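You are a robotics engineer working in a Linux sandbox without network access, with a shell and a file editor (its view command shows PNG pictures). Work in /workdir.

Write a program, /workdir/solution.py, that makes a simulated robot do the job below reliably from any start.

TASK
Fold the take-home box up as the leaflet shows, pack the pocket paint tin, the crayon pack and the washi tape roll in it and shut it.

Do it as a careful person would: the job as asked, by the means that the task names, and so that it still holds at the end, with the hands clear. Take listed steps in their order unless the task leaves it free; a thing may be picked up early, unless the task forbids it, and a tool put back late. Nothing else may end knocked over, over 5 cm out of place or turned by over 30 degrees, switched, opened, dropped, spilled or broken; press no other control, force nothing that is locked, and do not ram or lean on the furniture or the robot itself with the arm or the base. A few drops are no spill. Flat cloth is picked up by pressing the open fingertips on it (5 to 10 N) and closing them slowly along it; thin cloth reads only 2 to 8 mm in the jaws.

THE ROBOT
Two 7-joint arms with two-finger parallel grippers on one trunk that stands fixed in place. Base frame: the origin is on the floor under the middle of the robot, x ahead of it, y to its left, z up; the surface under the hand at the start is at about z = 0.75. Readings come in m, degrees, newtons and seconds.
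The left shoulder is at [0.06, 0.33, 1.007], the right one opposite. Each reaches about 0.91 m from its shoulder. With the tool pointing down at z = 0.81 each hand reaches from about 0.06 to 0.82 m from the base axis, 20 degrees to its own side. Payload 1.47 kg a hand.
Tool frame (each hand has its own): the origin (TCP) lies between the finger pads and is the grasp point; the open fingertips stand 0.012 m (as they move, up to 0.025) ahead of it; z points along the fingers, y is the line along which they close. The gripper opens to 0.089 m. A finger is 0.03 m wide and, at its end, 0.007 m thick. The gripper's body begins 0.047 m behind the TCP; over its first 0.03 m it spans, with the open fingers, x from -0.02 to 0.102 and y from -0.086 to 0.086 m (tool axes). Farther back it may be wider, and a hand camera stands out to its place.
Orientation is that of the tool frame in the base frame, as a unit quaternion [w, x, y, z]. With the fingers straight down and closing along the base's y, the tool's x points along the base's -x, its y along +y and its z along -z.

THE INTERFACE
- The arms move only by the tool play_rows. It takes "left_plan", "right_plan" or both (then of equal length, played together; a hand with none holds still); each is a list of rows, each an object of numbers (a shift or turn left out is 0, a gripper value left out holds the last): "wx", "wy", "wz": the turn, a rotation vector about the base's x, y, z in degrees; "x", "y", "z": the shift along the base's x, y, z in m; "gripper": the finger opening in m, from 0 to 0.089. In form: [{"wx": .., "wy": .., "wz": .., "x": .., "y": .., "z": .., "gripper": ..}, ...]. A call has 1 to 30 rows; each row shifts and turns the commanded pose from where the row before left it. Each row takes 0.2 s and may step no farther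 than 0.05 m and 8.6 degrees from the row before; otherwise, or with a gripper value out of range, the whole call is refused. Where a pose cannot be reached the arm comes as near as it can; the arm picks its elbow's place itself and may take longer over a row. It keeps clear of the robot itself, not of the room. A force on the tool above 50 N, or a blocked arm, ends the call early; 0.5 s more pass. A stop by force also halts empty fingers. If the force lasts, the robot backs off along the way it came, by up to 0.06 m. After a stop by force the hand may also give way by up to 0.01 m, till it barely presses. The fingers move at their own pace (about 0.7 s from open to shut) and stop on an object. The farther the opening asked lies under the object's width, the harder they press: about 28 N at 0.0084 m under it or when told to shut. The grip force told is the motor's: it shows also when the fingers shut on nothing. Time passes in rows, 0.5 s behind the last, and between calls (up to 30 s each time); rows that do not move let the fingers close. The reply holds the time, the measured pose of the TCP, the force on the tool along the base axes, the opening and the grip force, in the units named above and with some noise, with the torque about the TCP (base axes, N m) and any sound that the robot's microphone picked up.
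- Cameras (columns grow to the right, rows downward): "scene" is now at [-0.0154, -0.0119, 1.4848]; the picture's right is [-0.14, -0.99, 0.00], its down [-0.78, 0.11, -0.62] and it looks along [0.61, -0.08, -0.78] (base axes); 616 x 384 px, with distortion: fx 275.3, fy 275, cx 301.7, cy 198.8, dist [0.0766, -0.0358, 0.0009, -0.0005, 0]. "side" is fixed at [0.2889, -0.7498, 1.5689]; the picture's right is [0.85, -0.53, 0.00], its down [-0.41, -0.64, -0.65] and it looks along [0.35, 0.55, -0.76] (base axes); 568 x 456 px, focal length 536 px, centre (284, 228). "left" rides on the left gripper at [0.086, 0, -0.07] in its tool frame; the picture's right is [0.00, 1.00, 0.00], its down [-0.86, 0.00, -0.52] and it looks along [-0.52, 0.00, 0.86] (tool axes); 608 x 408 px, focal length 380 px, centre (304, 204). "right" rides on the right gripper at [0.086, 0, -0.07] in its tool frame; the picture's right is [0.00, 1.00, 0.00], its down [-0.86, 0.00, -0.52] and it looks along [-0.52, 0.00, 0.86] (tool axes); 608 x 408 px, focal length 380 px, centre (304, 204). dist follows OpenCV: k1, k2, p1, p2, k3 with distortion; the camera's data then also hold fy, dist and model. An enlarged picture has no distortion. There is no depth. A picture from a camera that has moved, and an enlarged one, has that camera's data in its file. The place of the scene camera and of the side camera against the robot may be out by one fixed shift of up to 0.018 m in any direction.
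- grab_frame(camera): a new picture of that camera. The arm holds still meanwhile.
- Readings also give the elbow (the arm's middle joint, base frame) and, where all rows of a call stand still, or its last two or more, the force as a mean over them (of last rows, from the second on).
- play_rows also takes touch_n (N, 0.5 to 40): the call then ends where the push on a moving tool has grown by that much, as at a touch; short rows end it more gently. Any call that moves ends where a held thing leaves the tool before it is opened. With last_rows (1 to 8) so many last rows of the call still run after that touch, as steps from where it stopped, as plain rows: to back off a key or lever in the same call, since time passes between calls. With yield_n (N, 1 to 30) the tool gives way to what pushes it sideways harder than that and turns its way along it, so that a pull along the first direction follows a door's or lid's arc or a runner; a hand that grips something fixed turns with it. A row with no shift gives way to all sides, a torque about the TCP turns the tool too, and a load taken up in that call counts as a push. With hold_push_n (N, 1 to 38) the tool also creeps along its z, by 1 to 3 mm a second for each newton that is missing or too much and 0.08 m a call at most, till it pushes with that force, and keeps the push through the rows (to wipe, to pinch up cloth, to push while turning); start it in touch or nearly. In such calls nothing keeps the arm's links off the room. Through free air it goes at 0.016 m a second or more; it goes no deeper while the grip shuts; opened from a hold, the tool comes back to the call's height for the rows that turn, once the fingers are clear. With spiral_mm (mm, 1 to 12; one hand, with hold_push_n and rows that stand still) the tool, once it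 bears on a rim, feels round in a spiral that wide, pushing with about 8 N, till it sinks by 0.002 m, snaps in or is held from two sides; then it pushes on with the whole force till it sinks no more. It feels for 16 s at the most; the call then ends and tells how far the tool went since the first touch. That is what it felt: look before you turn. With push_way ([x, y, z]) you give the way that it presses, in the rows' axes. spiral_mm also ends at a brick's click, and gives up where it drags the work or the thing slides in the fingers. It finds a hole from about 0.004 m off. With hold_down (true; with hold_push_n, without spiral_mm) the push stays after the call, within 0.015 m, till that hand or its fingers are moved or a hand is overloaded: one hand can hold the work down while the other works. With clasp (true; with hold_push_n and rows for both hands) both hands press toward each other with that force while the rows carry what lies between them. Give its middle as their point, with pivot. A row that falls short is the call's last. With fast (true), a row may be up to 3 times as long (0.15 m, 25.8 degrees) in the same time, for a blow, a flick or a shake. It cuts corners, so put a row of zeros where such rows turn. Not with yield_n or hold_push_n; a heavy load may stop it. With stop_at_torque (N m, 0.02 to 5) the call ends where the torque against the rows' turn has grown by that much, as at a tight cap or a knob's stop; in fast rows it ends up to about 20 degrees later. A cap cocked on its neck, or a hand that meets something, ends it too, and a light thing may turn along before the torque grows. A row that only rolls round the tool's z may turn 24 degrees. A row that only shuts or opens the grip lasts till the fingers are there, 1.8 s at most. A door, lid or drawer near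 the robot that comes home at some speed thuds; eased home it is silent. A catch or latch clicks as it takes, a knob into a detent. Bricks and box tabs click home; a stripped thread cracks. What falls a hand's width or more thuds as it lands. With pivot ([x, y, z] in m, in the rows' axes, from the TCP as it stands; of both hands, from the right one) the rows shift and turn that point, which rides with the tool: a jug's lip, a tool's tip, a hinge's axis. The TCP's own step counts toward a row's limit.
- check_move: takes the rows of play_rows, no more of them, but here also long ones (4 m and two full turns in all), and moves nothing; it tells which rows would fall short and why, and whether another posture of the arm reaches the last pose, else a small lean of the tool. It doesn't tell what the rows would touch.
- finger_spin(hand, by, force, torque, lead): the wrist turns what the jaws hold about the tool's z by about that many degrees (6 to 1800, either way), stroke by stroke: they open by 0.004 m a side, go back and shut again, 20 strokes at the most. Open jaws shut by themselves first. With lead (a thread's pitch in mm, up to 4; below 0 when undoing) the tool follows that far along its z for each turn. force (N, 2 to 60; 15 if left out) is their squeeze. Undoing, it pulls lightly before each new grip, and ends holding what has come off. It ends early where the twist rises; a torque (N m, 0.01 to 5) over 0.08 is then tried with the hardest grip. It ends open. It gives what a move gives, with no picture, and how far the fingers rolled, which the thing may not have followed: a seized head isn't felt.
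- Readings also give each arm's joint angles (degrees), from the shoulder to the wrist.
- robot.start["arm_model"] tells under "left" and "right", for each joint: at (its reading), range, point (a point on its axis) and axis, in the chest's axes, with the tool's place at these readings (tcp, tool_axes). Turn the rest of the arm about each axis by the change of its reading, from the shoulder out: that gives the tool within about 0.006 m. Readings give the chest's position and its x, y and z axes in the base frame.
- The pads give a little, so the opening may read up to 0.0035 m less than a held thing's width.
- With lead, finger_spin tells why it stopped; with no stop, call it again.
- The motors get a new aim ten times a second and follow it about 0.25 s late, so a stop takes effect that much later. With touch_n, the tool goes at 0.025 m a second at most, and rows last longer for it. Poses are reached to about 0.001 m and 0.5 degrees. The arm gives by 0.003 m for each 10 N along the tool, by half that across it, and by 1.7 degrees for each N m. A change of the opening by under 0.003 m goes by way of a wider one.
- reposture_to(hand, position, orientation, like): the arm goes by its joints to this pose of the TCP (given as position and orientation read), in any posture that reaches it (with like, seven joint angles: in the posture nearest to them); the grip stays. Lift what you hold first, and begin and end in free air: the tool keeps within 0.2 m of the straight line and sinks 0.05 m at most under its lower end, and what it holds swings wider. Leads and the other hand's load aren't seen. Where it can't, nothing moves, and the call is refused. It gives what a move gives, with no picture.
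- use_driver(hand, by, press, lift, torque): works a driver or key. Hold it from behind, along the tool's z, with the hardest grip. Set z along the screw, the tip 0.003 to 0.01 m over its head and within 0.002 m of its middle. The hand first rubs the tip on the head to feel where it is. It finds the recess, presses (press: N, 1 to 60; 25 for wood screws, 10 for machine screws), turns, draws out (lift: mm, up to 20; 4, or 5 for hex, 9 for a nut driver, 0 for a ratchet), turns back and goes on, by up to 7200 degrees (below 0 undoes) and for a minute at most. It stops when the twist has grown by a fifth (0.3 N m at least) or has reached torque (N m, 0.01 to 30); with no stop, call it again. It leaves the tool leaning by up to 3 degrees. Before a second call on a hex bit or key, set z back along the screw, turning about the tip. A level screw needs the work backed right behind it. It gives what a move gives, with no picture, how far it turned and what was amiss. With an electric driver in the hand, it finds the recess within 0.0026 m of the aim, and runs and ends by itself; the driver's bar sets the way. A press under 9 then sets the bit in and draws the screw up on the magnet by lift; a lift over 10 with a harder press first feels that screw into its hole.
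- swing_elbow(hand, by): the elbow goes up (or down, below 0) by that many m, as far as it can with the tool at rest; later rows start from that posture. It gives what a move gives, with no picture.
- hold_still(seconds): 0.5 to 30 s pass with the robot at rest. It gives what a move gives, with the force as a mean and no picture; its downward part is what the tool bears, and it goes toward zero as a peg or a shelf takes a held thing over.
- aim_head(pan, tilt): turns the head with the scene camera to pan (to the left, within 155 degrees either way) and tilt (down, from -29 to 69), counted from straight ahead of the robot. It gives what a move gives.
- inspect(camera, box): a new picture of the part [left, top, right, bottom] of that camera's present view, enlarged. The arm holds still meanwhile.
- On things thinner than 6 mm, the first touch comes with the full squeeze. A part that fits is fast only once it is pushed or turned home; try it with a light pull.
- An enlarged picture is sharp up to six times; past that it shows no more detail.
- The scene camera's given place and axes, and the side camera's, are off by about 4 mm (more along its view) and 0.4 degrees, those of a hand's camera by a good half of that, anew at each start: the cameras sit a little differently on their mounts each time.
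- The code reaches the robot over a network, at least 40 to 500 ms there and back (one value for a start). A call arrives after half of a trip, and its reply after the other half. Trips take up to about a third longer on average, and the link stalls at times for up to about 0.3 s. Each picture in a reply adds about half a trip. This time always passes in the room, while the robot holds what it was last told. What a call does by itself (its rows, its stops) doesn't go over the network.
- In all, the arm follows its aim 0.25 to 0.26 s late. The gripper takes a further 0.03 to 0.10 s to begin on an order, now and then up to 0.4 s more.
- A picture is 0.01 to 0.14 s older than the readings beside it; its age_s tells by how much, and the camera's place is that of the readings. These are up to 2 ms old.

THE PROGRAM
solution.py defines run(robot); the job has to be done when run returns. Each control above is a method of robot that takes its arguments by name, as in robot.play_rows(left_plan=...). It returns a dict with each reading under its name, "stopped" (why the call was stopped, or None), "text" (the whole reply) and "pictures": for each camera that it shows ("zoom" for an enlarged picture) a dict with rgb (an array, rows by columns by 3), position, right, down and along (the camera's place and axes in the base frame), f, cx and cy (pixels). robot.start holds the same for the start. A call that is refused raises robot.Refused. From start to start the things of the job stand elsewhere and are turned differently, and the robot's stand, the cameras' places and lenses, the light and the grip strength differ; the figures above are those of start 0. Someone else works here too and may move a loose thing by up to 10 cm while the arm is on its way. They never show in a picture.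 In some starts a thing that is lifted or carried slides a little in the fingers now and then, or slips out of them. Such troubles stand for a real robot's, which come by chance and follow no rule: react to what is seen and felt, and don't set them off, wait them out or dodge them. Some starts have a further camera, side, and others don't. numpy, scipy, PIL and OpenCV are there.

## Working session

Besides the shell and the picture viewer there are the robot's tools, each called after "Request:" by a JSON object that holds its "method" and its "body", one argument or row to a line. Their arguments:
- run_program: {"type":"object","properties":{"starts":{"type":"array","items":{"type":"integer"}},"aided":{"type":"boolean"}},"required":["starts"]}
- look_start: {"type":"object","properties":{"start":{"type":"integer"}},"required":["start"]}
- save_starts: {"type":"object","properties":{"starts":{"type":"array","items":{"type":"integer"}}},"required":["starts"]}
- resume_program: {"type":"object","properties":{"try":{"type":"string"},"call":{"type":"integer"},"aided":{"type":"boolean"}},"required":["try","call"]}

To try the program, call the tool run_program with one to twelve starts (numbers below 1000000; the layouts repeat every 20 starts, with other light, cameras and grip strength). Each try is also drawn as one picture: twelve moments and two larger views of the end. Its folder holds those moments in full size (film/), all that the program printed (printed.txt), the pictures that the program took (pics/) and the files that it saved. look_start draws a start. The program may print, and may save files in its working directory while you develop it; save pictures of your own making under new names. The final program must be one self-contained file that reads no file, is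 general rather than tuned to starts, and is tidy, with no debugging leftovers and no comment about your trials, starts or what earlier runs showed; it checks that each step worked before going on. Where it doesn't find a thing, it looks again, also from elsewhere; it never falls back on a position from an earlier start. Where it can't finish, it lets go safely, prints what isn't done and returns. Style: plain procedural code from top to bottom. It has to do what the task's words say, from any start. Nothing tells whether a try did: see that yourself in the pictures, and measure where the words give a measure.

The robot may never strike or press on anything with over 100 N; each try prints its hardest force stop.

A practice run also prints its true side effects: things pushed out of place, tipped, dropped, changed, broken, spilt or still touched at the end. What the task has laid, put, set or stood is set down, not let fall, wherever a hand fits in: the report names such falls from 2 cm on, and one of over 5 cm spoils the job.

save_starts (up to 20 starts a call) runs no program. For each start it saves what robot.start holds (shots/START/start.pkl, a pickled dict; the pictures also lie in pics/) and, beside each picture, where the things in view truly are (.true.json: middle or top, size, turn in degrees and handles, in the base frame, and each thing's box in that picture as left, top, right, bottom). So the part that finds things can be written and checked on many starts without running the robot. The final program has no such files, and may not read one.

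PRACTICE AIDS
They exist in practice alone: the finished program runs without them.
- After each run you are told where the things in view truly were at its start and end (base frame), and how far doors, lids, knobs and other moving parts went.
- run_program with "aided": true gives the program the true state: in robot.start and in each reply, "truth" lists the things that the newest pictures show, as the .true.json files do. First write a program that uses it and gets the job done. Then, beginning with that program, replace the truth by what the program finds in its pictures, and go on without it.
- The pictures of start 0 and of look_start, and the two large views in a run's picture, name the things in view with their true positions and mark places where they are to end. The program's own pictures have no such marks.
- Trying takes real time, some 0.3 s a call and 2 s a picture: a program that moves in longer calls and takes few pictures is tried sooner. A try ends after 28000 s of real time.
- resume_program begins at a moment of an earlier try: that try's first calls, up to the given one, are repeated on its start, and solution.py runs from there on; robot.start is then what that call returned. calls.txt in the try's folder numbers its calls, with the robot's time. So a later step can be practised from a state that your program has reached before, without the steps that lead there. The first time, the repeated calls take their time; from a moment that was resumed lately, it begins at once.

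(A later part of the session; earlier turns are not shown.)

Request:
{"method": "run_program", "body": {
  "starts": [303,308,311,307,312,302,304,314,316,317,318,319]
}}

```text
start 303: the program ran to its end; ended at 793 s after 454 calls; force stops 0; side effects: none; picture: runs/092_start303/film.png
truly, at the start (base frame, m): take-home box middle [0.555, -0.304, 0.751], turned -179.0 degrees; pocket paint tin middle [0.383, 0.116, 0.759], turned -26.0 degrees; take-home box inside top [0.555, -0.305, 0.753], turned -179.0 degrees; crayon pack middle [0.497, 0.159, 0.759], turned -34.0 degrees; washi tape roll middle [0.548, -0.05, 0.759], turned -12.0 degrees; take-home box right side middle [0.447, -0.305, 0.751], turned to -0.0 degrees (shut 90.0, open 0.0); take-home box right front ear middle [0.445, -0.193, 0.751], turned to -0.0 degrees (shut 90.0, open 0.0); take-home box right back ear middle [0.449, -0.418, 0.751], turned to 0.0 degrees (shut 90.0, open 0.0); take-home box front wall middle [0.553, -0.19, 0.751], turned to -0.0 degrees (shut 90.0, open 0.0); take-home box wall top middle [0.553, -0.161, 0.751], turned to -0.0 degrees (shut 90.0, open 0.0); take-home box inner wall middle [0.552, -0.131, 0.751], turned to -0.0 degrees (shut 90.0, open 0.0); take-home box back wall middle [0.557, -0.417, 0.751], turned to -0.0 degrees (shut 90.0, open 0.0); take-home box left side middle [0.663, -0.302, 0.751], turned to -0.0 degrees (shut 90.0, open 0.0); take-home box left front ear middle [0.661, -0.19, 0.751], turned to -0.0 degrees (shut 90.0, open 0.0); take-home box right lid wing middle [0.461, -0.53, 0.751], turned to 0.0 degrees (shut 90.0, open 0.0); take-home box left back ear middle [0.665, -0.415, 0.751], turned to 0.0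 degrees (shut 90.0, open 0.0)
truly, at the end (base frame, m): take-home box middle [0.425, -0.129, 0.751], turned 180.0 degrees; pocket paint tin middle [0.389, -0.162, 0.762], turned -89.0 degrees; take-home box inside top [0.425, -0.131, 0.753], turned 180.0 degrees; crayon pack middle [0.455, -0.153, 0.762], turned -90.0 degrees; washi tape roll middle [0.398, -0.089, 0.762], turned -14.0 degrees; take-home box right back ear middle [0.373, -0.212, 0.778], turned to 89.5 degrees (shut 90.0, open 0.0); take-home box back wall middle [0.425, -0.217, 0.778], turned to 87.6 degrees (shut 90.0, open 0.0); take-home box left back ear middle [0.477, -0.213, 0.778], turned to 89.5 degrees (shut 90.0, open 0.0); take-home box lid middle [0.425, -0.136, 0.804], turned to 92.9 degrees (shut 90.0, open 0.0); folded painting t-shirt middle [0.689, 0.526, 0.781], turned -89.0 degrees; take-home box right lid wing middle [0.348, -0.132, 0.783], turned to 90.4 degrees (shut 90.0, open 0.0)
truly, parts that move: take-home box right side turns from 90 (shut) to 0 (open) degrees: -0 at the start, -0 to 158.5 on the way, 89.7 at the end; take-home box right front ear turns from 90 (shut) to 0 (open) degrees: -0 at the start, -69.5 to 156.3 on the way, 89.6 at the end; take-home box right back ear turns from 90 (shut) to 0 (open) degrees: 0 at the start, -69.5 to 165.9 on the way, 89.5 at the end; take-home box front wall turns from 90 (shut) to 0 (open) degrees: -0 at the start, -0.1 to 90.6 on the way, 89.5 at the end; take-home box wall top turns from 90 (shut) to 0 (open) degrees: -0 at the start, -0 to 119.9 on the way, 93.8 at the end; take-home box inner wall turns from 90 (shut) to 0 (open) degrees: -0 at the start, -0 to 110 on the way, 85.5 at the end; take-home box back wall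 turns from 90 (shut) to 0 (open) degrees: -0 at the start, -0.4 to 90.5 on the way, 87.6 at the end; take-home box left side turns from 90 (shut) to 0 (open) degrees: -0 at the start, -0 to 158.5 on the way, 89.6 at the end
solution.py:532: RuntimeWarning: overflow encountered in multiply
  return cv2.distanceTransform((mask == 0).astype(np.uint8), cv2.DIST_L2, 5) * CELL
The box is folded, packed and shut.

start 308: the program ran to its end; ended at 805 s after 482 calls; force stops 1, the hardest at 50 N; side effects: none; picture: runs/092_start308/film.png
truly, at the start (base frame, m): take-home box middle [0.521, -0.175, 0.751], turned 175.0 degrees; pocket paint tin middle [0.538, 0.287, 0.759], turned -56.0 degrees; take-home box inside top [0.521, -0.177, 0.753], turned 175.0 degrees; crayon pack middle [0.581, 0.148, 0.759], turned -72.0 degrees; washi tape roll middle [0.493, 0.088, 0.759], turned 75.0 degrees; take-home box back wall middle [0.511, -0.288, 0.751], turned to -0.0 degrees (shut 90.0, open 0.0); take-home box left side middle [0.629, -0.185, 0.751], turned to -0.0 degrees (shut 90.0, open 0.0); take-home box left back ear middle [0.618, -0.297, 0.751], turned to 0.0 degrees (shut 90.0, open 0.0); take-home box right side middle [0.413, -0.165, 0.751], turned to -0.0 degrees (shut 90.0, open 0.0); take-home box right back ear middle [0.403, -0.277, 0.751], turned to 0.0 degrees (shut 90.0, open 0.0); take-home box front wall middle [0.532, -0.062, 0.751], turned to -0.0 degrees (shut 90.0, open 0.0); box leaflet middle [0.798, -0.26, 0.883], turned -90.0 degrees; take-home box left front ear middle [0.639, -0.073, 0.751], turned to -0.0 degrees (shut 90.0, open 0.0); take-home box lid middle [0.501, -0.395, 0.751], turned to 0.0 degrees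 (shut 90.0, open 0.0); take-home box wall top middle [0.535, -0.032, 0.751], turned to -0.0 degrees (shut 90.0, open 0.0); take-home box left lid wing middle [0.597, -0.408, 0.751], turned to 0.0 degrees (shut 90.0, open 0.0)
truly, at the end (base frame, m): take-home box middle [0.478, -0.089, 0.751], turned -179.0 degrees; pocket paint tin middle [0.441, -0.119, 0.762], turned -89.0 degrees; take-home box inside top [0.478, -0.091, 0.753], turned -179.0 degrees; crayon pack middle [0.508, -0.115, 0.762], turned -89.0 degrees; washi tape roll middle [0.447, -0.051, 0.762], turned 18.0 degrees; take-home box right back ear middle [0.427, -0.174, 0.778], turned to 89.5 degrees (shut 90.0, open 0.0); take-home box back wall middle [0.479, -0.177, 0.778], turned to 87.6 degrees (shut 90.0, open 0.0)
truly, parts that move: take-home box back wall turns from 90 (shut) to 0 (open) degrees: -0 at the start, -0.1 to 90.5 on the way, 87.6 at the end; take-home box left side turns from 90 (shut) to 0 (open) degrees: -0 at the start, -0 to 157.3 on the way, 89.5 at the end; take-home box left back ear turns from 90 (shut) to 0 (open) degrees: 0 at the start, -63.3 to 163.2 on the way, 89.5 at the end; take-home box right side turns from 90 (shut) to 0 (open) degrees: -0 at the start, -0 to 155 on the way, 89.5 at the end; take-home box right back ear turns from 90 (shut) to 0 (open) degrees: 0 at the start, -57.5 to 162.8 on the way, 89.5 at the end; take-home box front wall turns from 90 (shut) to 0 (open) degrees: -0 at the start, -0.1 to 90.6 on the way, 89.5 at the end; take-home box left front ear turns from 90 (shut) to 0 (open) degrees: -0 at the start, -63.3 to 157.9 on the way, 89.6 at the end; take-home box lid turns from 90 (shut) to 0 (open) degrees: 0 at the start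, -0.2 to 91.9 on the way, 91.9 at the end
solution.py:532: RuntimeWarning: overflow encountered in multiply
  return cv2.distanceTransform((mask == 0).astype(np.uint8), cv2.DIST_L2, 5) * CELL
Could not make room: the fingers met something over the crayon pack.
Could not fold the far wing: the far wing did not come up.
The box is folded, packed and shut.

start 311: the program ran to its end; ended at 780 s after 476 calls; force stops 0; side effects: none; picture: runs/092_start311/film.png
truly, at the start (base frame, m): take-home box middle [0.43, -0.298, 0.751], turned -169.0 degrees; pocket paint tin middle [0.39, 0.173, 0.759], turned -114.0 degrees; take-home box inside top [0.431, -0.299, 0.753], turned -169.0 degrees; crayon pack middle [0.566, -0.051, 0.759], turned 10.0 degrees; washi tape roll middle [0.297, -0.018, 0.759], turned 42.0 degrees; take-home box left side middle [0.537, -0.277, 0.751], turned to -0.0 degrees (shut 90.0, open 0.0); take-home box back wall middle [0.452, -0.409, 0.751], turned to -0.0 degrees (shut 90.0, open 0.0); take-home box left back ear middle [0.558, -0.388, 0.751], turned to 0.0 degrees (shut 90.0, open 0.0); take-home box right side middle [0.324, -0.318, 0.751], turned to -0.0 degrees (shut 90.0, open 0.0); take-home box front wall middle [0.409, -0.186, 0.751], turned to -0.0 degrees (shut 90.0, open 0.0); take-home box right back ear middle [0.345, -0.428, 0.751], turned to 0.0 degrees (shut 90.0, open 0.0); take-home box left front ear middle [0.516, -0.167, 0.751], turned to -0.0 degrees (shut 90.0, open 0.0); take-home box wall top middle [0.404, -0.157, 0.751], turned to -0.0 degrees (shut 90.0, open 0.0); take-home box right front ear middle [0.303, -0.207, 0.751], turned to -0.0 degrees (shut 90.0, open 0.0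); take-home box inner wall middle [0.398, -0.128, 0.751], turned to -0.0 degrees (shut 90.0, open 0.0); take-home box lid middle [0.472, -0.515, 0.751], turned to 0.0 degrees (shut 90.0, open 0.0)
truly, at the end (base frame, m): take-home box middle [0.421, -0.092, 0.751], turned -169.0 degrees; pocket paint tin middle [0.398, -0.13, 0.762], turned -79.0 degrees; take-home box inside top [0.421, -0.094, 0.753], turned -169.0 degrees; crayon pack middle [0.453, -0.112, 0.762], turned -79.0 degrees; washi tape roll middle [0.388, -0.055, 0.762], turned 7.0 degrees; folded painting t-shirt middle [0.639, 0.525, 0.781], turned -89.0 degrees; take-home box right back ear middle [0.385, -0.184, 0.778], turned to 89.5 degrees (shut 90.0, open 0.0); folded painting t-shirt middle [0.642, 0.53, 0.76], turned -91.0 degrees; take-home box back wall middle [0.437, -0.178, 0.778], turned to 87.6 degrees (shut 90.0, open 0.0)
truly, parts that move: take-home box left side turns from 90 (shut) to 0 (open) degrees: -0 at the start, -0 to 157 on the way, 89.8 at the end; take-home box back wall turns from 90 (shut) to 0 (open) degrees: -0 at the start, -0 to 90.5 on the way, 87.6 at the end; take-home box left back ear turns from 90 (shut) to 0 (open) degrees: 0 at the start, -62.5 to 172 on the way, 89.5 at the end; take-home box right side turns from 90 (shut) to 0 (open) degrees: -0 at the start, -0 to 156.6 on the way, 89.6 at the end; take-home box front wall turns from 90 (shut) to 0 (open) degrees: -0 at the start, -0.1 to 90.6 on the way, 89.5 at the end; take-home box right back ear turns from 90 (shut) to 0 (open) degrees: 0 at the start, -62.7 to 172 on the way, 89.5 at the end; take-home box left front ear turns from 90 (shut) to 0 (open) degrees: -0 at the start, -62.5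 to 155.4 on the way, 89.6 at the end; take-home box wall top turns from 90 (shut) to 0 (open) degrees: -0 at the start, -0.1 to 119.5 on the way, 93.8 at the end
solution.py:532: RuntimeWarning: overflow encountered in multiply
  return cv2.distanceTransform((mask == 0).astype(np.uint8), cv2.DIST_L2, 5) * CELL
The box is folded, packed and shut.

start 307: the program ran to its end; ended at 1051 s after 543 calls; force stops 2, the hardest at 50 N; side effects: none; picture: runs/092_start307/film.png
truly, at the start (base frame, m): take-home box middle [0.469, -0.135, 0.751], turned 164.0 degrees; pocket paint tin middle [0.474, 0.206, 0.759], turned 72.0 degrees; take-home box inside top [0.469, -0.136, 0.753], turned 164.0 degrees; crayon pack middle [0.673, 0.221, 0.759], turned 165.0 degrees; washi tape roll middle [0.373, 0.113, 0.759], turned 45.0 degrees; take-home box right side middle [0.365, -0.104, 0.751], turned to -0.0 degrees (shut 90.0, open 0.0); take-home box back wall middle [0.438, -0.243, 0.751], turned to -0.0 degrees (shut 90.0, open 0.0); take-home box front wall middle [0.501, -0.026, 0.751], turned to -0.0 degrees (shut 90.0, open 0.0); take-home box right back ear middle [0.334, -0.213, 0.751], turned to 0.0 degrees (shut 90.0, open 0.0); take-home box left side middle [0.573, -0.165, 0.751], turned to -0.0 degrees (shut 90.0, open 0.0); take-home box right front ear middle [0.397, 0.004, 0.751], turned to -0.0 degrees (shut 90.0, open 0.0); take-home box wall top middle [0.509, 0.003, 0.751], turned to -0.0 degrees (shut 90.0, open 0.0); take-home box left back ear middle [0.542, -0.273, 0.751], turned to 0.0 degrees (shut 90.0, open 0.0); take-home box inner wall middle [0.517, 0.031, 0.751], turned to -0.0 degrees (shut 90.0, open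 0.0); take-home box left front ear middle [0.604, -0.057, 0.751], turned to -0.0 degrees (shut 90.0, open 0.0); take-home box lid middle [0.408, -0.347, 0.751], turned to 0.0 degrees (shut 90.0, open 0.0)
truly, at the end (base frame, m): take-home box middle [0.431, -0.084, 0.751], turned 176.0 degrees; pocket paint tin middle [0.4, -0.111, 0.762], turned 86.0 degrees; take-home box inside top [0.431, -0.086, 0.753], turned 176.0 degrees; crayon pack middle [0.463, -0.09, 0.762], turned 86.0 degrees; washi tape roll middle [0.41, -0.041, 0.762], turned -4.0 degrees; take-home box right back ear middle [0.372, -0.164, 0.778], turned to 89.5 degrees (shut 90.0, open 0.0); take-home box back wall middle [0.424, -0.172, 0.778], turned to 87.6 degrees (shut 90.0, open 0.0); take-home box left back ear middle [0.477, -0.172, 0.778], turned to 89.5 degrees (shut 90.0, open 0.0)
truly, parts that move: take-home box right side turns from 90 (shut) to 0 (open) degrees: -0 at the start, -0 to 154.7 on the way, 89.6 at the end; take-home box back wall turns from 90 (shut) to 0 (open) degrees: -0 at the start, -1.3 to 90.5 on the way, 87.6 at the end; take-home box front wall turns from 90 (shut) to 0 (open) degrees: -0 at the start, -0 to 90.6 on the way, 89.5 at the end; take-home box right back ear turns from 90 (shut) to 0 (open) degrees: 0 at the start, -56.1 to 167.9 on the way, 89.5 at the end; take-home box left side turns from 90 (shut) to 0 (open) degrees: -0 at the start, -0 to 154.9 on the way, 89.6 at the end; take-home box right front ear turns from 90 (shut) to 0 (open) degrees: -0 at the start, -56.1 to 156.8 on the way, 89.6 at the end; take-home box wall top turns from 90 (shut) to 0 (open) degrees: -0 at the start, -0 to 122 on the way, 93.6 at the end; take-home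 box left back ear turns from 90 (shut) to 0 (open) degrees: 0 at the start, -55.6 to 162.3 on the way, 89.5 at the end
solution.py:532: RuntimeWarning: overflow encountered in multiply
  return cv2.distanceTransform((mask == 0).astype(np.uint8), cv2.DIST_L2, 5) * CELL
Could not fold the back ears: the right hand was stopped in row 13 (left hand): the force on the tool passed its limit at 50 N (the readings are from after the stop); the commanded pose is now the measured one.
Could not fold the near wing: the right hand cannot reach there.
Could not fold the near wing: the right hand cannot reach there.
Could not fold the near wing: the near wing does not stand square.
The box is folded, packed and shut.

start 312: the program ran to its end; ended at 852 s after 424 calls; force stops 0; side effects: none; picture: runs/092_start312/film.png
truly, at the start (base frame, m): take-home box middle [0.452, -0.082, 0.751], turned -166.0 degrees; pocket paint tin middle [0.488, 0.203, 0.759], turned 154.0 degrees; take-home box inside top [0.453, -0.084, 0.753], turned -166.0 degrees; crayon pack middle [0.686, 0.113, 0.759], turned -118.0 degrees; washi tape roll middle [0.363, 0.16, 0.759], turned -82.0 degrees; take-home box back wall middle [0.481, -0.192, 0.751], turned to -0.0 degrees (shut 90.0, open 0.0); take-home box right side middle [0.348, -0.109, 0.751], turned to -0.0 degrees (shut 90.0, open 0.0); take-home box left side middle [0.557, -0.055, 0.751], turned to -0.0 degrees (shut 90.0, open 0.0); take-home box right back ear middle [0.376, -0.218, 0.751], turned to 0.0 degrees (shut 90.0, open 0.0); take-home box inner wall middle [0.409, 0.085, 0.751], turned to -0.0 degrees (shut 90.0, open 0.0); take-home box front wall middle [0.424, 0.028, 0.751], turned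 to -0.0 degrees (shut 90.0, open 0.0); take-home box left back ear middle [0.585, -0.164, 0.751], turned to 0.0 degrees (shut 90.0, open 0.0); take-home box wall top middle [0.417, 0.057, 0.751], turned to -0.0 degrees (shut 90.0, open 0.0); take-home box right front ear middle [0.32, 0.0, 0.751], turned to -0.0 degrees (shut 90.0, open 0.0); take-home box left front ear middle [0.529, 0.054, 0.751], turned to -0.0 degrees (shut 90.0, open 0.0); take-home box lid middle [0.508, -0.296, 0.751], turned to 0.0 degrees (shut 90.0, open 0.0)
truly, at the end (base frame, m): take-home box middle [0.441, -0.121, 0.751], turned -177.0 degrees; pocket paint tin middle [0.413, -0.153, 0.762], turned 93.0 degrees; take-home box inside top [0.441, -0.123, 0.753], turned -177.0 degrees; crayon pack middle [0.686, 0.113, 0.759], turned -118.0 degrees; washi tape roll middle [0.363, 0.16, 0.759], turned -82.0 degrees; take-home box lid flap middle [0.455, -0.391, 0.885], turned to 54.1 degrees (shut 90.0, open 0.0); take-home box right lid wing middle [0.374, -0.319, 0.836], turned to 89.6 degrees (shut 90.0, open 0.0); take-home box lid middle [0.451, -0.324, 0.817], turned to 14.0 degrees (shut 90.0, open 0.0); take-home box left lid wing middle [0.527, -0.311, 0.836], turned to 91.7 degrees (shut 90.0, open 0.0); take-home box right back ear middle [0.393, -0.208, 0.778], turned to 86.8 degrees (shut 90.0, open 0.0); take-home box back wall middle [0.447, -0.232, 0.761], turned to 20.7 degrees (shut 90.0, open 0.0); take-home box left back ear middle [0.497, -0.202, 0.778], turned to 88.6 degrees (shut 90.0, open 0.0)
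truly, parts that move: take-home box back wall turns from 90 (shut) to 0 (open) degrees: -0 at the start, -0 to 38.6 on the way, 20.7 at the end; take-home box right side turns from 90 (shut) to 0 (open) degrees: -0 at the start, -0 to 155.4 on the way, 89.6 at the end; take-home box left side turns from 90 (shut) to 0 (open) degrees: -0 at the start, -0 to 156.8 on the way, 89.7 at the end; take-home box right back ear turns from 90 (shut) to 0 (open) degrees: 0 at the start, -59.6 to 164.2 on the way, 86.8 at the end; take-home box inner wall turns from 90 (shut) to 0 (open) degrees: -0 at the start, -0 to 109.6 on the way, 85.4 at the end; take-home box front wall turns from 90 (shut) to 0 (open) degrees: -0 at the start, -0.1 to 90.7 on the way, 89.5 at the end; take-home box left back ear turns from 90 (shut) to 0 (open) degrees: 0 at the start, -62 to 163 on the way, 88.6 at the end; take-home box wall top turns from 90 (shut) to 0 (open) degrees: -0 at the start, -0 to 120.1 on the way, 93.8 at the end
Could not pack the items: the left hand cannot reach there.
Clearing the left hand: the left hand cannot reach there.
Could not pack the items: the left hand cannot reach there.
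Could not pack the items: the left hand cannot reach there.
Could not pack the items: the left hand cannot reach there.
Could not pack the items: the left hand cannot reach there.
Not done: pack the items, shut the lid.

start 302: the program ran to its end; ended at 1004 s after 497 calls; force stops 0; side effects: none; picture: runs/092_start302/film.png
truly, at the start (base frame, m): take-home box middle [0.533, -0.229, 0.751], turned -164.0 degrees; pocket paint tin middle [0.55, 0.133, 0.759], turned -97.0 degrees; take-home box inside top [0.533, -0.231, 0.753], turned -164.0 degrees; crayon pack middle [0.7, -0.055, 0.759], turned -79.0 degrees; washi tape roll middle [0.468, 0.024, 0.759], turned -5.0 degrees; take-home box right side middle [0.429, -0.259, 0.751], turned to -0.0 degrees (shut 90.0, open 0.0); take-home box right front ear middle [0.398, -0.151, 0.751], turned to -0.0 degrees (shut 90.0, open 0.0); take-home box front wall middle [0.502, -0.121, 0.751], turned to -0.0 degrees (shut 90.0, open 0.0); take-home box right back ear middle [0.46, -0.367, 0.751], turned to 0.0 degrees (shut 90.0, open 0.0); take-home box wall top middle [0.493, -0.092, 0.751], turned to -0.0 degrees (shut 90.0, open 0.0); take-home box inner wall middle [0.485, -0.063, 0.751], turned to -0.0 degrees (shut 90.0, open 0.0); take-home box back wall middle [0.564, -0.338, 0.751], turned to -0.0 degrees (shut 90.0, open 0.0); take-home box left side middle [0.637, -0.2, 0.751], turned to -0.0 degrees (shut 90.0, open 0.0); take-home box left front ear middle [0.606, -0.091, 0.751], turned to -0.0 degrees (shut 90.0, open 0.0); take-home box right lid wing middle [0.501, -0.472, 0.751], turned to 0.0 degrees (shut 90.0, open 0.0); take-home box left back ear middle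 [0.668, -0.308, 0.751], turned to 0.0 degrees (shut 90.0, open 0.0)
truly, at the end (base frame, m): take-home box middle [0.499, -0.012, 0.751], turned -180.0 degrees; pocket paint tin middle [0.469, -0.047, 0.762], turned -89.0 degrees; take-home box inside top [0.499, -0.014, 0.753], turned -180.0 degrees; crayon pack middle [0.53, -0.041, 0.762], turned -89.0 degrees; washi tape roll middle [0.47, 0.025, 0.762], turned -47.0 degrees
truly, parts that move: take-home box right side turns from 90 (shut) to 0 (open) degrees: -0 at the start, -0 to 158.1 on the way, 89.7 at the end; take-home box right front ear turns from 90 (shut) to 0 (open) degrees: -0 at the start, -68.3 to 155.6 on the way, 89.6 at the end; take-home box front wall turns from 90 (shut) to 0 (open) degrees: -0 at the start, -0.1 to 90.5 on the way, 89.5 at the end; take-home box right back ear turns from 90 (shut) to 0 (open) degrees: 0 at the start, -68.2 to 172 on the way, 89.5 at the end; take-home box wall top turns from 90 (shut) to 0 (open) degrees: -0 at the start, -0 to 121.9 on the way, 93.9 at the end; take-home box inner wall turns from 90 (shut) to 0 (open) degrees: -0 at the start, -0.2 to 109.6 on the way, 85.3 at the end; take-home box back wall turns from 90 (shut) to 0 (open) degrees: -0 at the start, -0.4 to 90.5 on the way, 87.6 at the end; take-home box left side turns from 90 (shut) to 0 (open) degrees: -0 at the start, -0 to 159.6 on the way, 89.8 at the end
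solution.py:532: RuntimeWarning: overflow encountered in multiply
  return cv2.distanceTransform((mask == 0).astype(np.uint8), cv2.DIST_L2, 5) * CELL
Could not fold the back ears: the far back ear did not stay in.
The box is folded, packed and shut.

start 304: the program ran to its end; ended at 783 s after 469 calls; force stops 0; side effects: none; picture: runs/092_start304/film.png
truly, at the start (base frame, m): take-home box middle [0.51, -0.161, 0.751], turned -161.0 degrees; pocket paint tin middle [0.434, 0.136, 0.759], turned -32.0 degrees; take-home box inside top [0.51, -0.163, 0.753], turned -161.0 degrees; crayon pack middle [0.727, 0.046, 0.759], turned -42.0 degrees; washi tape roll middle [0.593, 0.108, 0.759], turned 42.0 degrees; take-home box right side middle [0.407, -0.196, 0.751], turned to -0.0 degrees (shut 90.0, open 0.0); take-home box right front ear middle [0.371, -0.089, 0.751], turned to -0.0 degrees (shut 90.0, open 0.0); take-home box right back ear middle [0.444, -0.302, 0.751], turned to 0.0 degrees (shut 90.0, open 0.0); take-home box front wall middle [0.473, -0.054, 0.751], turned to -0.0 degrees (shut 90.0, open 0.0); take-home box back wall middle [0.546, -0.268, 0.751], turned to -0.0 degrees (shut 90.0, open 0.0); take-home box wall top middle [0.463, -0.026, 0.751], turned to -0.0 degrees (shut 90.0, open 0.0); take-home box inner wall middle [0.454, 0.002, 0.751], turned to -0.0 degrees (shut 90.0, open 0.0); take-home box left side middle [0.612, -0.126, 0.751], turned to -0.0 degrees (shut 90.0, open 0.0); take-home box left front ear middle [0.576, -0.02, 0.751], turned to -0.0 degrees (shut 90.0, open 0.0); take-home box left back ear middle [0.648, -0.233, 0.751], turned to 0.0 degrees (shut 90.0, open 0.0); take-home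 box right lid wing middle [0.49, -0.405, 0.751], turned to 0.0 degrees (shut 90.0, open 0.0)
truly, at the end (base frame, m): take-home box middle [0.464, -0.091, 0.751], turned 179.0 degrees; pocket paint tin middle [0.427, -0.121, 0.762], turned -90.0 degrees; take-home box inside top [0.464, -0.092, 0.753], turned 179.0 degrees; crayon pack middle [0.493, -0.117, 0.762], turned -91.0 degrees; washi tape roll middle [0.439, -0.053, 0.762], turned -4.0 degrees; take-home box right back ear middle [0.41, -0.173, 0.778], turned to 89.5 degrees (shut 90.0, open 0.0); take-home box back wall middle [0.462, -0.178, 0.778], turned to 87.6 degrees (shut 90.0, open 0.0)
truly, parts that move: take-home box right side turns from 90 (shut) to 0 (open) degrees: -0 at the start, -0 to 157.2 on the way, 89.6 at the end; take-home box right front ear turns from 90 (shut) to 0 (open) degrees: -0 at the start, -65.2 to 156.2 on the way, 89.6 at the end; take-home box right back ear turns from 90 (shut) to 0 (open) degrees: 0 at the start, -65.1 to 163.3 on the way, 89.5 at the end; take-home box front wall turns from 90 (shut) to 0 (open) degrees: -0 at the start, -0.1 to 90.6 on the way, 89.5 at the end; take-home box back wall turns from 90 (shut) to 0 (open) degrees: -0 at the start, -0 to 90.5 on the way, 87.6 at the end; take-home box wall top turns from 90 (shut) to 0 (open) degrees: -0 at the start, -0 to 119.7 on the way, 93.5 at the end; take-home box inner wall turns from 90 (shut) to 0 (open) degrees: -0 at the start, -0 to 108.8 on the way, 85.7 at the end; take-home box left side turns from 90 (shut) to 0 (open) degrees: -0 at the start, -0 to 157.8 on the way, 89.6 at the end
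solution.py:532: RuntimeWarning: overflow encountered in multiply
  return cv2.distanceTransform((mask == 0).astype(np.uint8), cv2.DIST_L2, 5) * CELL
The box is folded, packed and shut.

start 314: the program ran to its end; ended at 832 s after 479 calls; force stops 0; side effects: none; picture: runs/092_start314/film.png
truly, at the start (base frame, m): take-home box middle [0.447, -0.215, 0.751], turned 164.0 degrees; pocket paint tin middle [0.424, 0.073, 0.759], turned 156.0 degrees; take-home box inside top [0.447, -0.217, 0.753], turned 164.0 degrees; crayon pack middle [0.539, 0.148, 0.759], turned 42.0 degrees; washi tape roll middle [0.32, 0.08, 0.759], turned 12.0 degrees; take-home box right side middle [0.343, -0.186, 0.751], turned to -0.0 degrees (shut 90.0, open 0.0); take-home box front wall middle [0.478, -0.106, 0.751], turned to -0.0 degrees (shut 90.0, open 0.0); take-home box back wall middle [0.417, -0.324, 0.751], turned to -0.0 degrees (shut 90.0, open 0.0); take-home box inner wall middle [0.494, -0.049, 0.751], turned to -0.0 degrees (shut 90.0, open 0.0); take-home box right front ear middle [0.373, -0.078, 0.751], turned to -0.0 degrees (shut 90.0, open 0.0); take-home box right back ear middle [0.313, -0.295, 0.751], turned to 0.0 degrees (shut 90.0, open 0.0); take-home box left side middle [0.552, -0.244, 0.751], turned to -0.0 degrees (shut 90.0, open 0.0); take-home box wall top middle [0.486, -0.077, 0.751], turned to -0.0 degrees (shut 90.0, open 0.0); take-home box left front ear middle [0.582, -0.136, 0.751], turned to -0.0 degrees (shut 90.0, open 0.0); take-home box left back ear middle [0.521, -0.352, 0.751], turned to 0.0 degrees (shut 90.0, open 0.0); take-home box lid middle [0.388, -0.428, 0.751], turned to 0.0 degrees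 (shut 90.0, open 0.0)
truly, at the end (base frame, m): take-home box middle [0.428, -0.133, 0.751], turned 180.0 degrees; pocket paint tin middle [0.393, -0.162, 0.762], turned 90.0 degrees; take-home box inside top [0.428, -0.135, 0.753], turned 180.0 degrees; crayon pack middle [0.457, -0.159, 0.762], turned 90.0 degrees; washi tape roll middle [0.41, -0.091, 0.762], turned -34.0 degrees; take-home box right back ear middle [0.375, -0.217, 0.778], turned to 89.5 degrees (shut 90.0, open 0.0); take-home box back wall middle [0.427, -0.221, 0.778], turned to 87.6 degrees (shut 90.0, open 0.0); take-home box left back ear middle [0.48, -0.217, 0.778], turned to 89.5 degrees (shut 90.0, open 0.0); folded painting t-shirt middle [0.639, 0.575, 0.781], turned -89.0 degrees; take-home box lid middle [0.428, -0.141, 0.805], turned to 92.2 degrees (shut 90.0, open 0.0); folded painting t-shirt middle [0.642, 0.58, 0.76], turned -91.0 degrees; take-home box right lid wing middle [0.35, -0.137, 0.784], turned to 88.3 degrees (shut 90.0, open 0.0)
truly, parts that move: take-home box right side turns from 90 (shut) to 0 (open) degrees: -0 at the start, -0 to 157 on the way, 89.6 at the end; take-home box front wall turns from 90 (shut) to 0 (open) degrees: -0 at the start, -0 to 90.6 on the way, 89.5 at the end; take-home box back wall turns from 90 (shut) to 0 (open) degrees: -0 at the start, -0.3 to 90.5 on the way, 87.6 at the end; take-home box inner wall turns from 90 (shut) to 0 (open) degrees: -0 at the start, -0 to 110 on the way, 85.4 at the end; take-home box right front ear turns from 90 (shut) to 0 (open) degrees: -0 at the start, -64.1 to 156.1 on the way, 89.6 at the end; take-home box right back ear turns from 90 (shut) to 0 (open) degrees: 0 at the start, -64.1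 to 163.9 on the way, 89.5 at the end; take-home box left side turns from 90 (shut) to 0 (open) degrees: -0 at the start, -0 to 158.9 on the way, 89.7 at the end; take-home box wall top turns from 90 (shut) to 0 (open) degrees: -0 at the start, -0 to 120.2 on the way, 93.8 at the end
solution.py:532: RuntimeWarning: overflow encountered in multiply
  return cv2.distanceTransform((mask == 0).astype(np.uint8), cv2.DIST_L2, 5) * CELL
The box is folded, packed and shut.

start 316: the program ran to its end; ended at 743 s after 423 calls; force stops 0; side effects: none; picture: runs/092_start316/film.png
truly, at the start (base frame, m): take-home box middle [0.397, -0.087, 0.751], turned 158.0 degrees; pocket paint tin middle [0.412, 0.322, 0.759], turned -126.0 degrees; take-home box inside top [0.397, -0.089, 0.753], turned 158.0 degrees; crayon pack middle [0.562, 0.312, 0.759], turned 35.0 degrees; washi tape roll middle [0.351, 0.167, 0.759], turned -43.0 degrees; take-home box right side middle [0.297, -0.047, 0.751], turned to -0.0 degrees (shut 90.0, open 0.0); take-home box front wall middle [0.439, 0.018, 0.751], turned to -0.0 degrees (shut 90.0, open 0.0); take-home box wall top middle [0.451, 0.046, 0.751], turned to -0.0 degrees (shut 90.0, open 0.0); take-home box left side middle [0.498, -0.128, 0.751], turned to -0.0 degrees (shut 90.0, open 0.0); take-home box right front ear middle [0.339, 0.057, 0.751], turned to -0.0 degrees (shut 90.0, open 0.0); take-home box back wall middle [0.355, -0.192, 0.751], turned to -0.0 degrees (shut 90.0, open 0.0); take-home box inner wall middle [0.462, 0.073, 0.751], turned to -0.0 degrees (shut 90.0, open 0.0); take-home box left front ear middle [0.539, -0.023, 0.751], turned to -0.0 degrees (shut 90.0, open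 0.0); take-home box right back ear middle [0.255, -0.151, 0.751], turned to 0.0 degrees (shut 90.0, open 0.0); take-home box left back ear middle [0.456, -0.232, 0.751], turned to 0.0 degrees (shut 90.0, open 0.0); take-home box lid middle [0.315, -0.293, 0.751], turned to -0.0 degrees (shut 90.0, open 0.0)
truly, at the end (base frame, m): take-home box middle [0.42, -0.128, 0.751], turned 179.0 degrees; pocket paint tin middle [0.388, -0.162, 0.762], turned -91.0 degrees; take-home box inside top [0.419, -0.13, 0.753], turned 179.0 degrees; crayon pack middle [0.453, -0.157, 0.762], turned 89.0 degrees; washi tape roll middle [0.407, -0.086, 0.762], turned -88.0 degrees; take-home box right back ear middle [0.366, -0.211, 0.778], turned to 89.4 degrees (shut 90.0, open 0.0); take-home box back wall middle [0.418, -0.216, 0.778], turned to 87.6 degrees (shut 90.0, open 0.0); take-home box left back ear middle [0.47, -0.212, 0.778], turned to 89.4 degrees (shut 90.0, open 0.0); take-home box lid middle [0.419, -0.135, 0.804], turned to 92.4 degrees (shut 90.0, open 0.0)
truly, parts that move: take-home box right side turns from 90 (shut) to 0 (open) degrees: -0 at the start, -0 to 153.8 on the way, 89.4 at the end; take-home box front wall turns from 90 (shut) to 0 (open) degrees: -0 at the start, -0.1 to 90.7 on the way, 89.5 at the end; take-home box wall top turns from 90 (shut) to 0 (open) degrees: -0 at the start, -0 to 121.3 on the way, 91.6 at the end; take-home box left side turns from 90 (shut) to 0 (open) degrees: -0 at the start, -0 to 155.2 on the way, 89.4 at the end; take-home box right front ear turns from 90 (shut) to 0 (open) degrees: -0 at the start, -52.5 to 155.5 on the way, 89.6 at the end; take-home box back wall turns from 90 (shut) to 0 (open)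 degrees: -0 at the start, -0.5 to 90.5 on the way, 87.6 at the end; take-home box inner wall turns from 90 (shut) to 0 (open) degrees: -0 at the start, -0 to 106.9 on the way, 87.6 at the end; take-home box left front ear turns from 90 (shut) to 0 (open) degrees: -0 at the start, -56.7 to 155.4 on the way, 89.6 at the end
The box is folded, packed and shut.

start 317: the program ran to its end; ended at 750 s after 435 calls; force stops 0; side effects: none; picture: runs/092_start317/film.png
truly, at the start (base frame, m): take-home box middle [0.426, -0.091, 0.751], turned -176.0 degrees; pocket paint tin middle [0.6, 0.184, 0.759], turned 176.0 degrees; take-home box inside top [0.426, -0.093, 0.753], turned -176.0 degrees; crayon pack middle [0.458, 0.234, 0.759], turned 96.0 degrees; washi tape roll middle [0.328, 0.152, 0.759], turned -96.0 degrees; take-home box left side middle [0.534, -0.083, 0.751], turned to -0.0 degrees (shut 90.0, open 0.0); take-home box back wall middle [0.434, -0.204, 0.751], turned to -0.0 degrees (shut 90.0, open 0.0); take-home box front wall middle [0.418, 0.022, 0.751], turned to -0.0 degrees (shut 90.0, open 0.0); take-home box right side middle [0.318, -0.098, 0.751], turned to -0.0 degrees (shut 90.0, open 0.0); take-home box left back ear middle [0.542, -0.196, 0.751], turned to 0.0 degrees (shut 90.0, open 0.0); take-home box left front ear middle [0.526, 0.029, 0.751], turned to -0.0 degrees (shut 90.0, open 0.0); take-home box wall top middle [0.416, 0.052, 0.751], turned to -0.0 degrees (shut 90.0, open 0.0); take-home box right back ear middle [0.326, -0.211, 0.751], turned to 0.0 degrees (shut 90.0, open 0.0); take-home box right front ear middle [0.311, 0.014, 0.751], turned to -0.0 degrees (shut 90.0, open 0.0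); take-home box inner wall middle [0.414, 0.081, 0.751], turned to -0.0 degrees (shut 90.0, open 0.0); box leaflet middle [0.721, -0.187, 0.883], turned -88.0 degrees
truly, at the end (base frame, m): take-home box middle [0.413, -0.088, 0.751], turned -175.0 degrees; pocket paint tin middle [0.386, -0.123, 0.762], turned 96.0 degrees; take-home box inside top [0.413, -0.09, 0.753], turned -175.0 degrees; crayon pack middle [0.45, -0.115, 0.762], turned 95.0 degrees; washi tape roll middle [0.39, -0.054, 0.762], turned -135.0 degrees; take-home box right back ear middle [0.368, -0.176, 0.778], turned to 89.5 degrees (shut 90.0, open 0.0); folded painting t-shirt middle [0.639, 0.575, 0.781], turned -89.0 degrees; take-home box back wall middle [0.421, -0.176, 0.778], turned to 87.6 degrees (shut 90.0, open 0.0); folded painting t-shirt middle [0.642, 0.58, 0.76], turned -91.0 degrees; take-home box left back ear middle [0.472, -0.167, 0.778], turned to 89.5 degrees (shut 90.0, open 0.0)
truly, parts that move: take-home box left side turns from 90 (shut) to 0 (open) degrees: -0 at the start, -0 to 156.8 on the way, 89.6 at the end; take-home box back wall turns from 90 (shut) to 0 (open) degrees: -0 at the start, -0.1 to 90.5 on the way, 87.6 at the end; take-home box front wall turns from 90 (shut) to 0 (open) degrees: -0 at the start, -0 to 90.6 on the way, 89.5 at the end; take-home box right side turns from 90 (shut) to 0 (open) degrees: -0 at the start, -0 to 154.1 on the way, 89.6 at the end; take-home box left back ear turns from 90 (shut) to 0 (open) degrees: 0 at the start, -61.9 to 164.7 on the way, 89.5 at the end; take-home box left front ear turns from 90 (shut) to 0 (open) degrees: -0 at the start, -61.9 to 155.7 on the way, 89.6 at the end; take-home box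 wall top turns from 90 (shut) to 0 (open) degrees: -0 at the start, -0 to 123 on the way, 93.5 at the end; take-home box right back ear turns from 90 (shut) to 0 (open) degrees: 0 at the start, -54.4 to 166 on the way, 89.5 at the end
solution.py:532: RuntimeWarning: overflow encountered in multiply
  return cv2.distanceTransform((mask == 0).astype(np.uint8), cv2.DIST_L2, 5) * CELL
Could not make room: the tape roll is not in the fingers.
The box is folded, packed and shut.

start 318: the program ran to its end; ended at 953 s after 447 calls; force stops 1, the hardest at 50 N; side effects: none; picture: runs/092_start318/film.png
truly, at the start (base frame, m): take-home box middle [0.437, -0.002, 0.751], turned -179.0 degrees; pocket paint tin middle [0.483, 0.27, 0.759], turned -160.0 degrees; take-home box inside top [0.437, -0.004, 0.753], turned -179.0 degrees; crayon pack middle [0.258, 0.113, 0.759], turned -72.0 degrees; washi tape roll middle [0.317, 0.206, 0.759], turned -91.0 degrees; take-home box inner wall middle [0.435, 0.17, 0.751], turned to -0.0 degrees (shut 90.0, open 0.0); take-home box right back ear middle [0.33, -0.116, 0.751], turned to 0.0 degrees (shut 90.0, open 0.0); take-home box back wall middle [0.438, -0.115, 0.751], turned to -0.0 degrees (shut 90.0, open 0.0); take-home box wall top middle [0.435, 0.141, 0.751], turned to -0.0 degrees (shut 90.0, open 0.0); take-home box right side middle [0.329, -0.003, 0.751], turned to -0.0 degrees (shut 90.0, open 0.0); take-home box right lid wing middle [0.342, -0.228, 0.751], turned to 0.0 degrees (shut 90.0, open 0.0); take-home box lid middle [0.439, -0.223, 0.751], turned to 0.0 degrees (shut 90.0, open 0.0); take-home box front wall middle [0.436, 0.111, 0.751], turned to -0.0 degrees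 (shut 90.0, open 0.0); take-home box left back ear middle [0.546, -0.113, 0.751], turned to 0.0 degrees (shut 90.0, open 0.0); take-home box left front ear middle [0.544, 0.112, 0.751], turned to -0.0 degrees (shut 90.0, open 0.0); take-home box right front ear middle [0.328, 0.109, 0.751], turned to -0.0 degrees (shut 90.0, open 0.0)
truly, at the end (base frame, m): take-home box middle [0.337, -0.004, 0.751], turned -169.0 degrees; pocket paint tin middle [0.483, 0.27, 0.759], turned -160.0 degrees; take-home box inside top [0.338, -0.006, 0.753], turned -169.0 degrees; crayon pack middle [0.326, 0.306, 0.759], turned -72.0 degrees; washi tape roll middle [0.418, 0.346, 0.759], turned -91.0 degrees; take-home box lid flap middle [0.39, -0.281, 0.887], turned to -0.8 degrees (shut 90.0, open 0.0); take-home box right lid wing middle [0.279, -0.221, 0.826], turned to 1.1 degrees (shut 90.0, open 0.0); take-home box lid middle [0.375, -0.2, 0.824], turned to 11.8 degrees (shut 90.0, open 0.0); take-home box left lid wing middle [0.471, -0.184, 0.826], turned to 0.6 degrees (shut 90.0, open 0.0); take-home box wall top middle [0.322, 0.078, 0.804], turned to 92.5 degrees (shut 90.0, open 0.0); take-home box left front ear middle [0.373, 0.087, 0.778], turned to 89.6 degrees (shut 90.0, open 0.0); take-home box front wall middle [0.321, 0.081, 0.778], turned to 89.5 degrees (shut 90.0, open 0.0); folded painting t-shirt middle [0.589, 0.675, 0.781], turned -89.0 degrees; take-home box inner wall middle [0.322, 0.074, 0.778], turned to 86.7 degrees (shut 90.0, open 0.0)
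truly, parts that move: take-home box inner wall turns from 90 (shut) to 0 (open) degrees: -0 at the start, -1.6 to 109.7 on the way, 86.7 at the end; take-home box right back ear turns from 90 (shut) to 0 (open) degrees: 0 at the start, -53.4 to 165.7 on the way, 88.4 at the end; take-home box back wall turns from 90 (shut) to 0 (open) degrees: -0 at the start, -0.1 to 39.3 on the way, 25.6 at the end; take-home box wall top turns from 90 (shut) to 0 (open) degrees: -0 at the start, -0 to 121.1 on the way, 92.5 at the end; take-home box right side turns from 90 (shut) to 0 (open) degrees: -0 at the start, -0 to 154 on the way, 89.5 at the end; take-home box right lid wing turns from 90 (shut) to 0 (open) degrees: 0 at the start, 0 to 12.3 on the way, 1.1 at the end; take-home box lid turns from 90 (shut) to 0 (open) degrees: 0 at the start, -0.1 to 12 on the way, 11.8 at the end; take-home box front wall turns from 90 (shut) to 0 (open) degrees: -0 at the start, -0 to 90.6 on the way, 89.5 at the end
solution.py:532: RuntimeWarning: overflow encountered in multiply
  return cv2.distanceTransform((mask == 0).astype(np.uint8), cv2.DIST_L2, 5) * CELL
Could not fold the back ears: the right hand was stopped in row 3 (left hand): the force on the tool passed its limit at 50 N (the readings are from after the stop); the commanded pose is now the measured one.
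Could not fold the near wing: the right hand cannot reach there.
Could not fold the near wing: the right hand cannot reach there.
Could not fold the near wing: the right hand cannot reach there.
Could not fold the near wing: the right hand cannot reach there.
Could not fold the near wing: the right hand cannot reach there.
Not done: fold the near wing, fold the far wing, fold the flap, pack the items, shut the lid.

start 319: the program ran to its end; ended at 1011 s after 479 calls; force stops 0; side effects: none; picture: runs/092_start319/film.png
truly, at the start (base frame, m): take-home box middle [0.582, -0.269, 0.751], turned 165.0 degrees; pocket paint tin middle [0.568, 0.116, 0.759], turned -138.0 degrees; take-home box inside top [0.582, -0.27, 0.753], turned 165.0 degrees; crayon pack middle [0.687, 0.01, 0.759], turned 154.0 degrees; washi tape roll middle [0.515, 0.012, 0.759], turned -104.0 degrees; take-home box right back ear middle [0.449, -0.349, 0.751], turned to 0.0 degrees (shut 90.0, open 0.0); take-home box right side middle [0.478, -0.24, 0.751], turned to -0.0 degrees (shut 90.0, open 0.0); take-home box back wall middle [0.553, -0.378, 0.751], turned to -0.0 degrees (shut 90.0, open 0.0); take-home box right lid wing middle [0.429, -0.46, 0.751], turned to 0.0 degrees (shut 90.0, open 0.0); take-home box right front ear middle [0.508, -0.132, 0.751], turned to -0.0 degrees (shut 90.0, open 0.0); take-home box lid middle [0.524, -0.482, 0.751], turned to 0.0 degrees (shut 90.0, open 0.0); take-home box front wall middle [0.612, -0.159, 0.751], turned to -0.0 degrees (shut 90.0, open 0.0); take-home box wall top middle [0.62, -0.131, 0.751], turned to -0.0 degrees (shut 90.0, open 0.0); take-home box left back ear middle [0.657, -0.406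, 0.751], turned to 0.0 degrees (shut 90.0, open 0.0); take-home box left side middle [0.687, -0.297, 0.751], turned to -0.0 degrees (shut 90.0, open 0.0); take-home box inner wall middle [0.628, -0.102, 0.751], turned to -0.0 degrees (shut 90.0, open 0.0)
truly, at the end (base frame, m): take-home box middle [0.513, -0.058, 0.751], turned 179.0 degrees; pocket paint tin middle [0.479, -0.085, 0.762], turned -90.0 degrees; take-home box inside top [0.513, -0.059, 0.753], turned 179.0 degrees; crayon pack middle [0.543, -0.089, 0.762], turned 89.0 degrees; washi tape roll middle [0.495, -0.019, 0.762], turned -150.0 degrees
truly, parts that move: take-home box right back ear turns from 90 (shut) to 0 (open) degrees: 0 at the start, -52.7 to 165.1 on the way, 89.5 at the end; take-home box right side turns from 90 (shut) to 0 (open) degrees: -0 at the start, -0 to 153.9 on the way, 89.6 at the end; take-home box back wall turns from 90 (shut) to 0 (open) degrees: -0 at the start, -0 to 90.5 on the way, 87.6 at the end; take-home box right lid wing turns from 90 (shut) to 0 (open) degrees: 0 at the start, 0 to 163.4 on the way, 88.9 at the end; take-home box right front ear turns from 90 (shut) to 0 (open) degrees: -0 at the start, -52.7 to 157.3 on the way, 89.6 at the end; take-home box lid turns from 90 (shut) to 0 (open) degrees: 0 at the start, -0.3 to 92.6 on the way, 92.6 at the end; take-home box front wall turns from 90 (shut) to 0 (open) degrees: -0 at the start, -0.1 to 90.6 on the way, 89.5 at the end; take-home box wall top turns from 90 (shut) to 0 (open) degrees: -0 at the start, -0 to 119.3 on the way, 93.8 at the end
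solution.py:532: RuntimeWarning: overflow encountered in multiply
  return cv2.distanceTransform((mask == 0).astype(np.uint8), cv2.DIST_L2, 5) * CELL
The box is folded, packed and shut.
```

View /workdir/runs/092_start303/film.png

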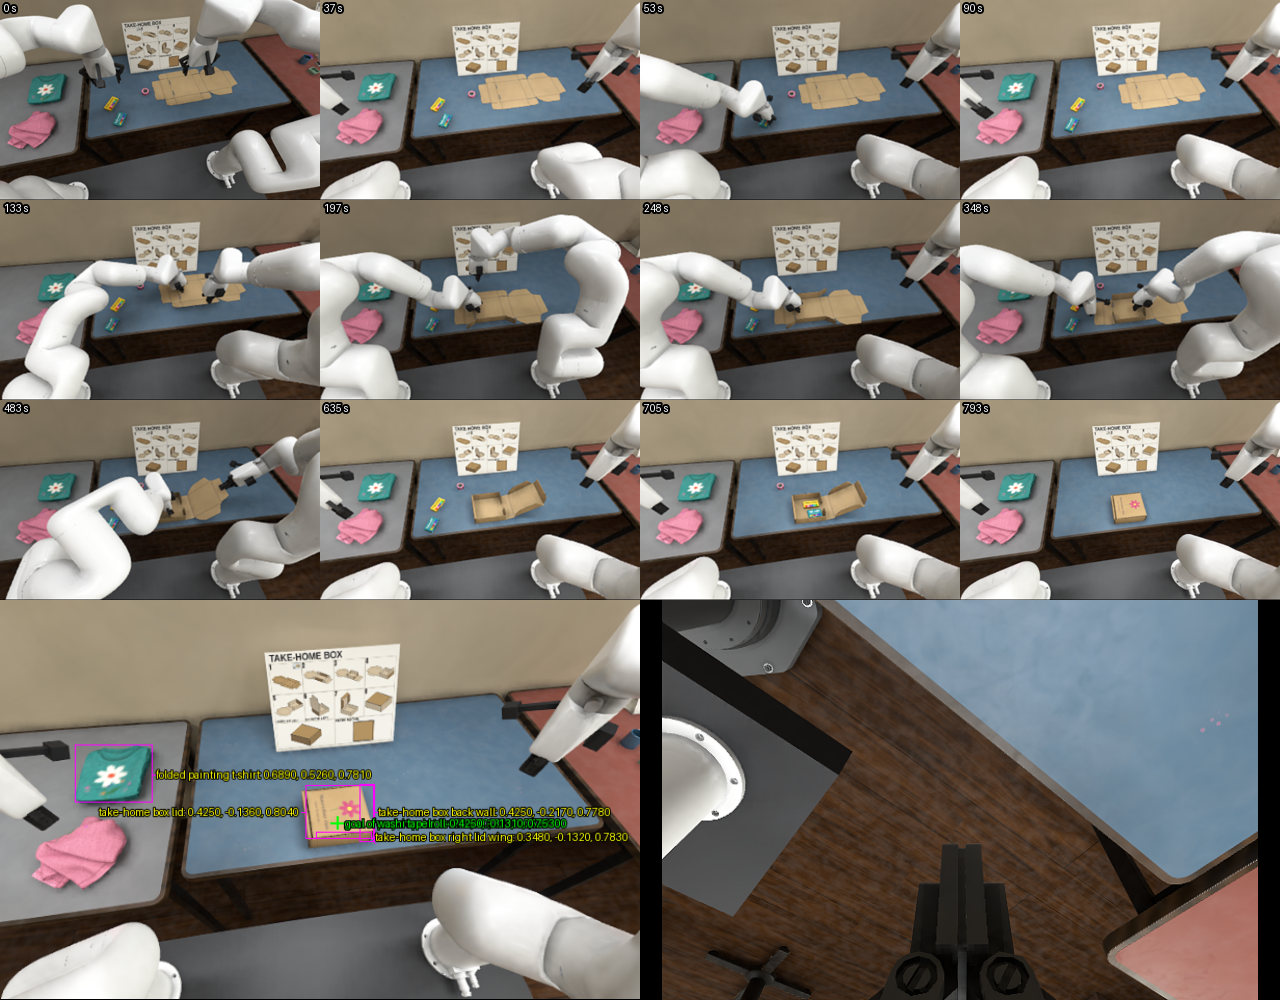

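```bash
cd /workdir; ls runs/092_start312; tail -62 runs/092_start312/calls.txt | awk '{printf "%s:%s ", $1,$4}'; echo; ls runs/092_start312/pics | grep png | tail -24 | tr '\n' ' '
```

```text
calls.txt
film
film.png
pics
printed.txt
solution.py
363:play_rows 364:play_rows 365:play_rows 366:play_rows 367:play_rows 368:play_rows 369:play_rows 370:play_rows 371:play_rows 372:play_rows 373:reposture_to 374:inspect 375:inspect 376:play_rows 377:play_rows 378:grab_frame 379:play_rows 380:play_rows 381:play_rows 382:play_rows 383:play_rows 384:play_rows 385:play_rows 386:reposture_to 387:inspect 388:inspect 389:play_rows 390:play_rows 391:grab_frame 392:play_rows 393:play_rows 394:play_rows 395:play_rows 396:play_rows 397:play_rows 398:reposture_to 399:inspect 400:inspect 401:play_rows 402:play_rows 403:grab_frame 404:play_rows 405:play_rows 406:play_rows 407:play_rows 408:play_rows 409:play_rows 410:play_rows 411:reposture_to 412:inspect 413:inspect 414:play_rows 415:play_rows 416:grab_frame 417:play_rows 418:play_rows 419:play_rows 420:play_rows 421:play_rows 422:play_rows 423:play_rows 424:reposture_to 
335_zoom.png 336_zoom.png 350_zoom.png 364_zoom.png 365_zoom.png 378_zoom.png 385_zoom.png 386_zoom.png 389_left.png 402_left.png 408_zoom.png 411_left.png 424_zoom.png 425_zoom.png 428_left.png 438_zoom.png 439_zoom.png 442_left.png 450_zoom.png 451_zoom.png 455_left.png 464_zoom.png 465_zoom.png 468_left.png 
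```

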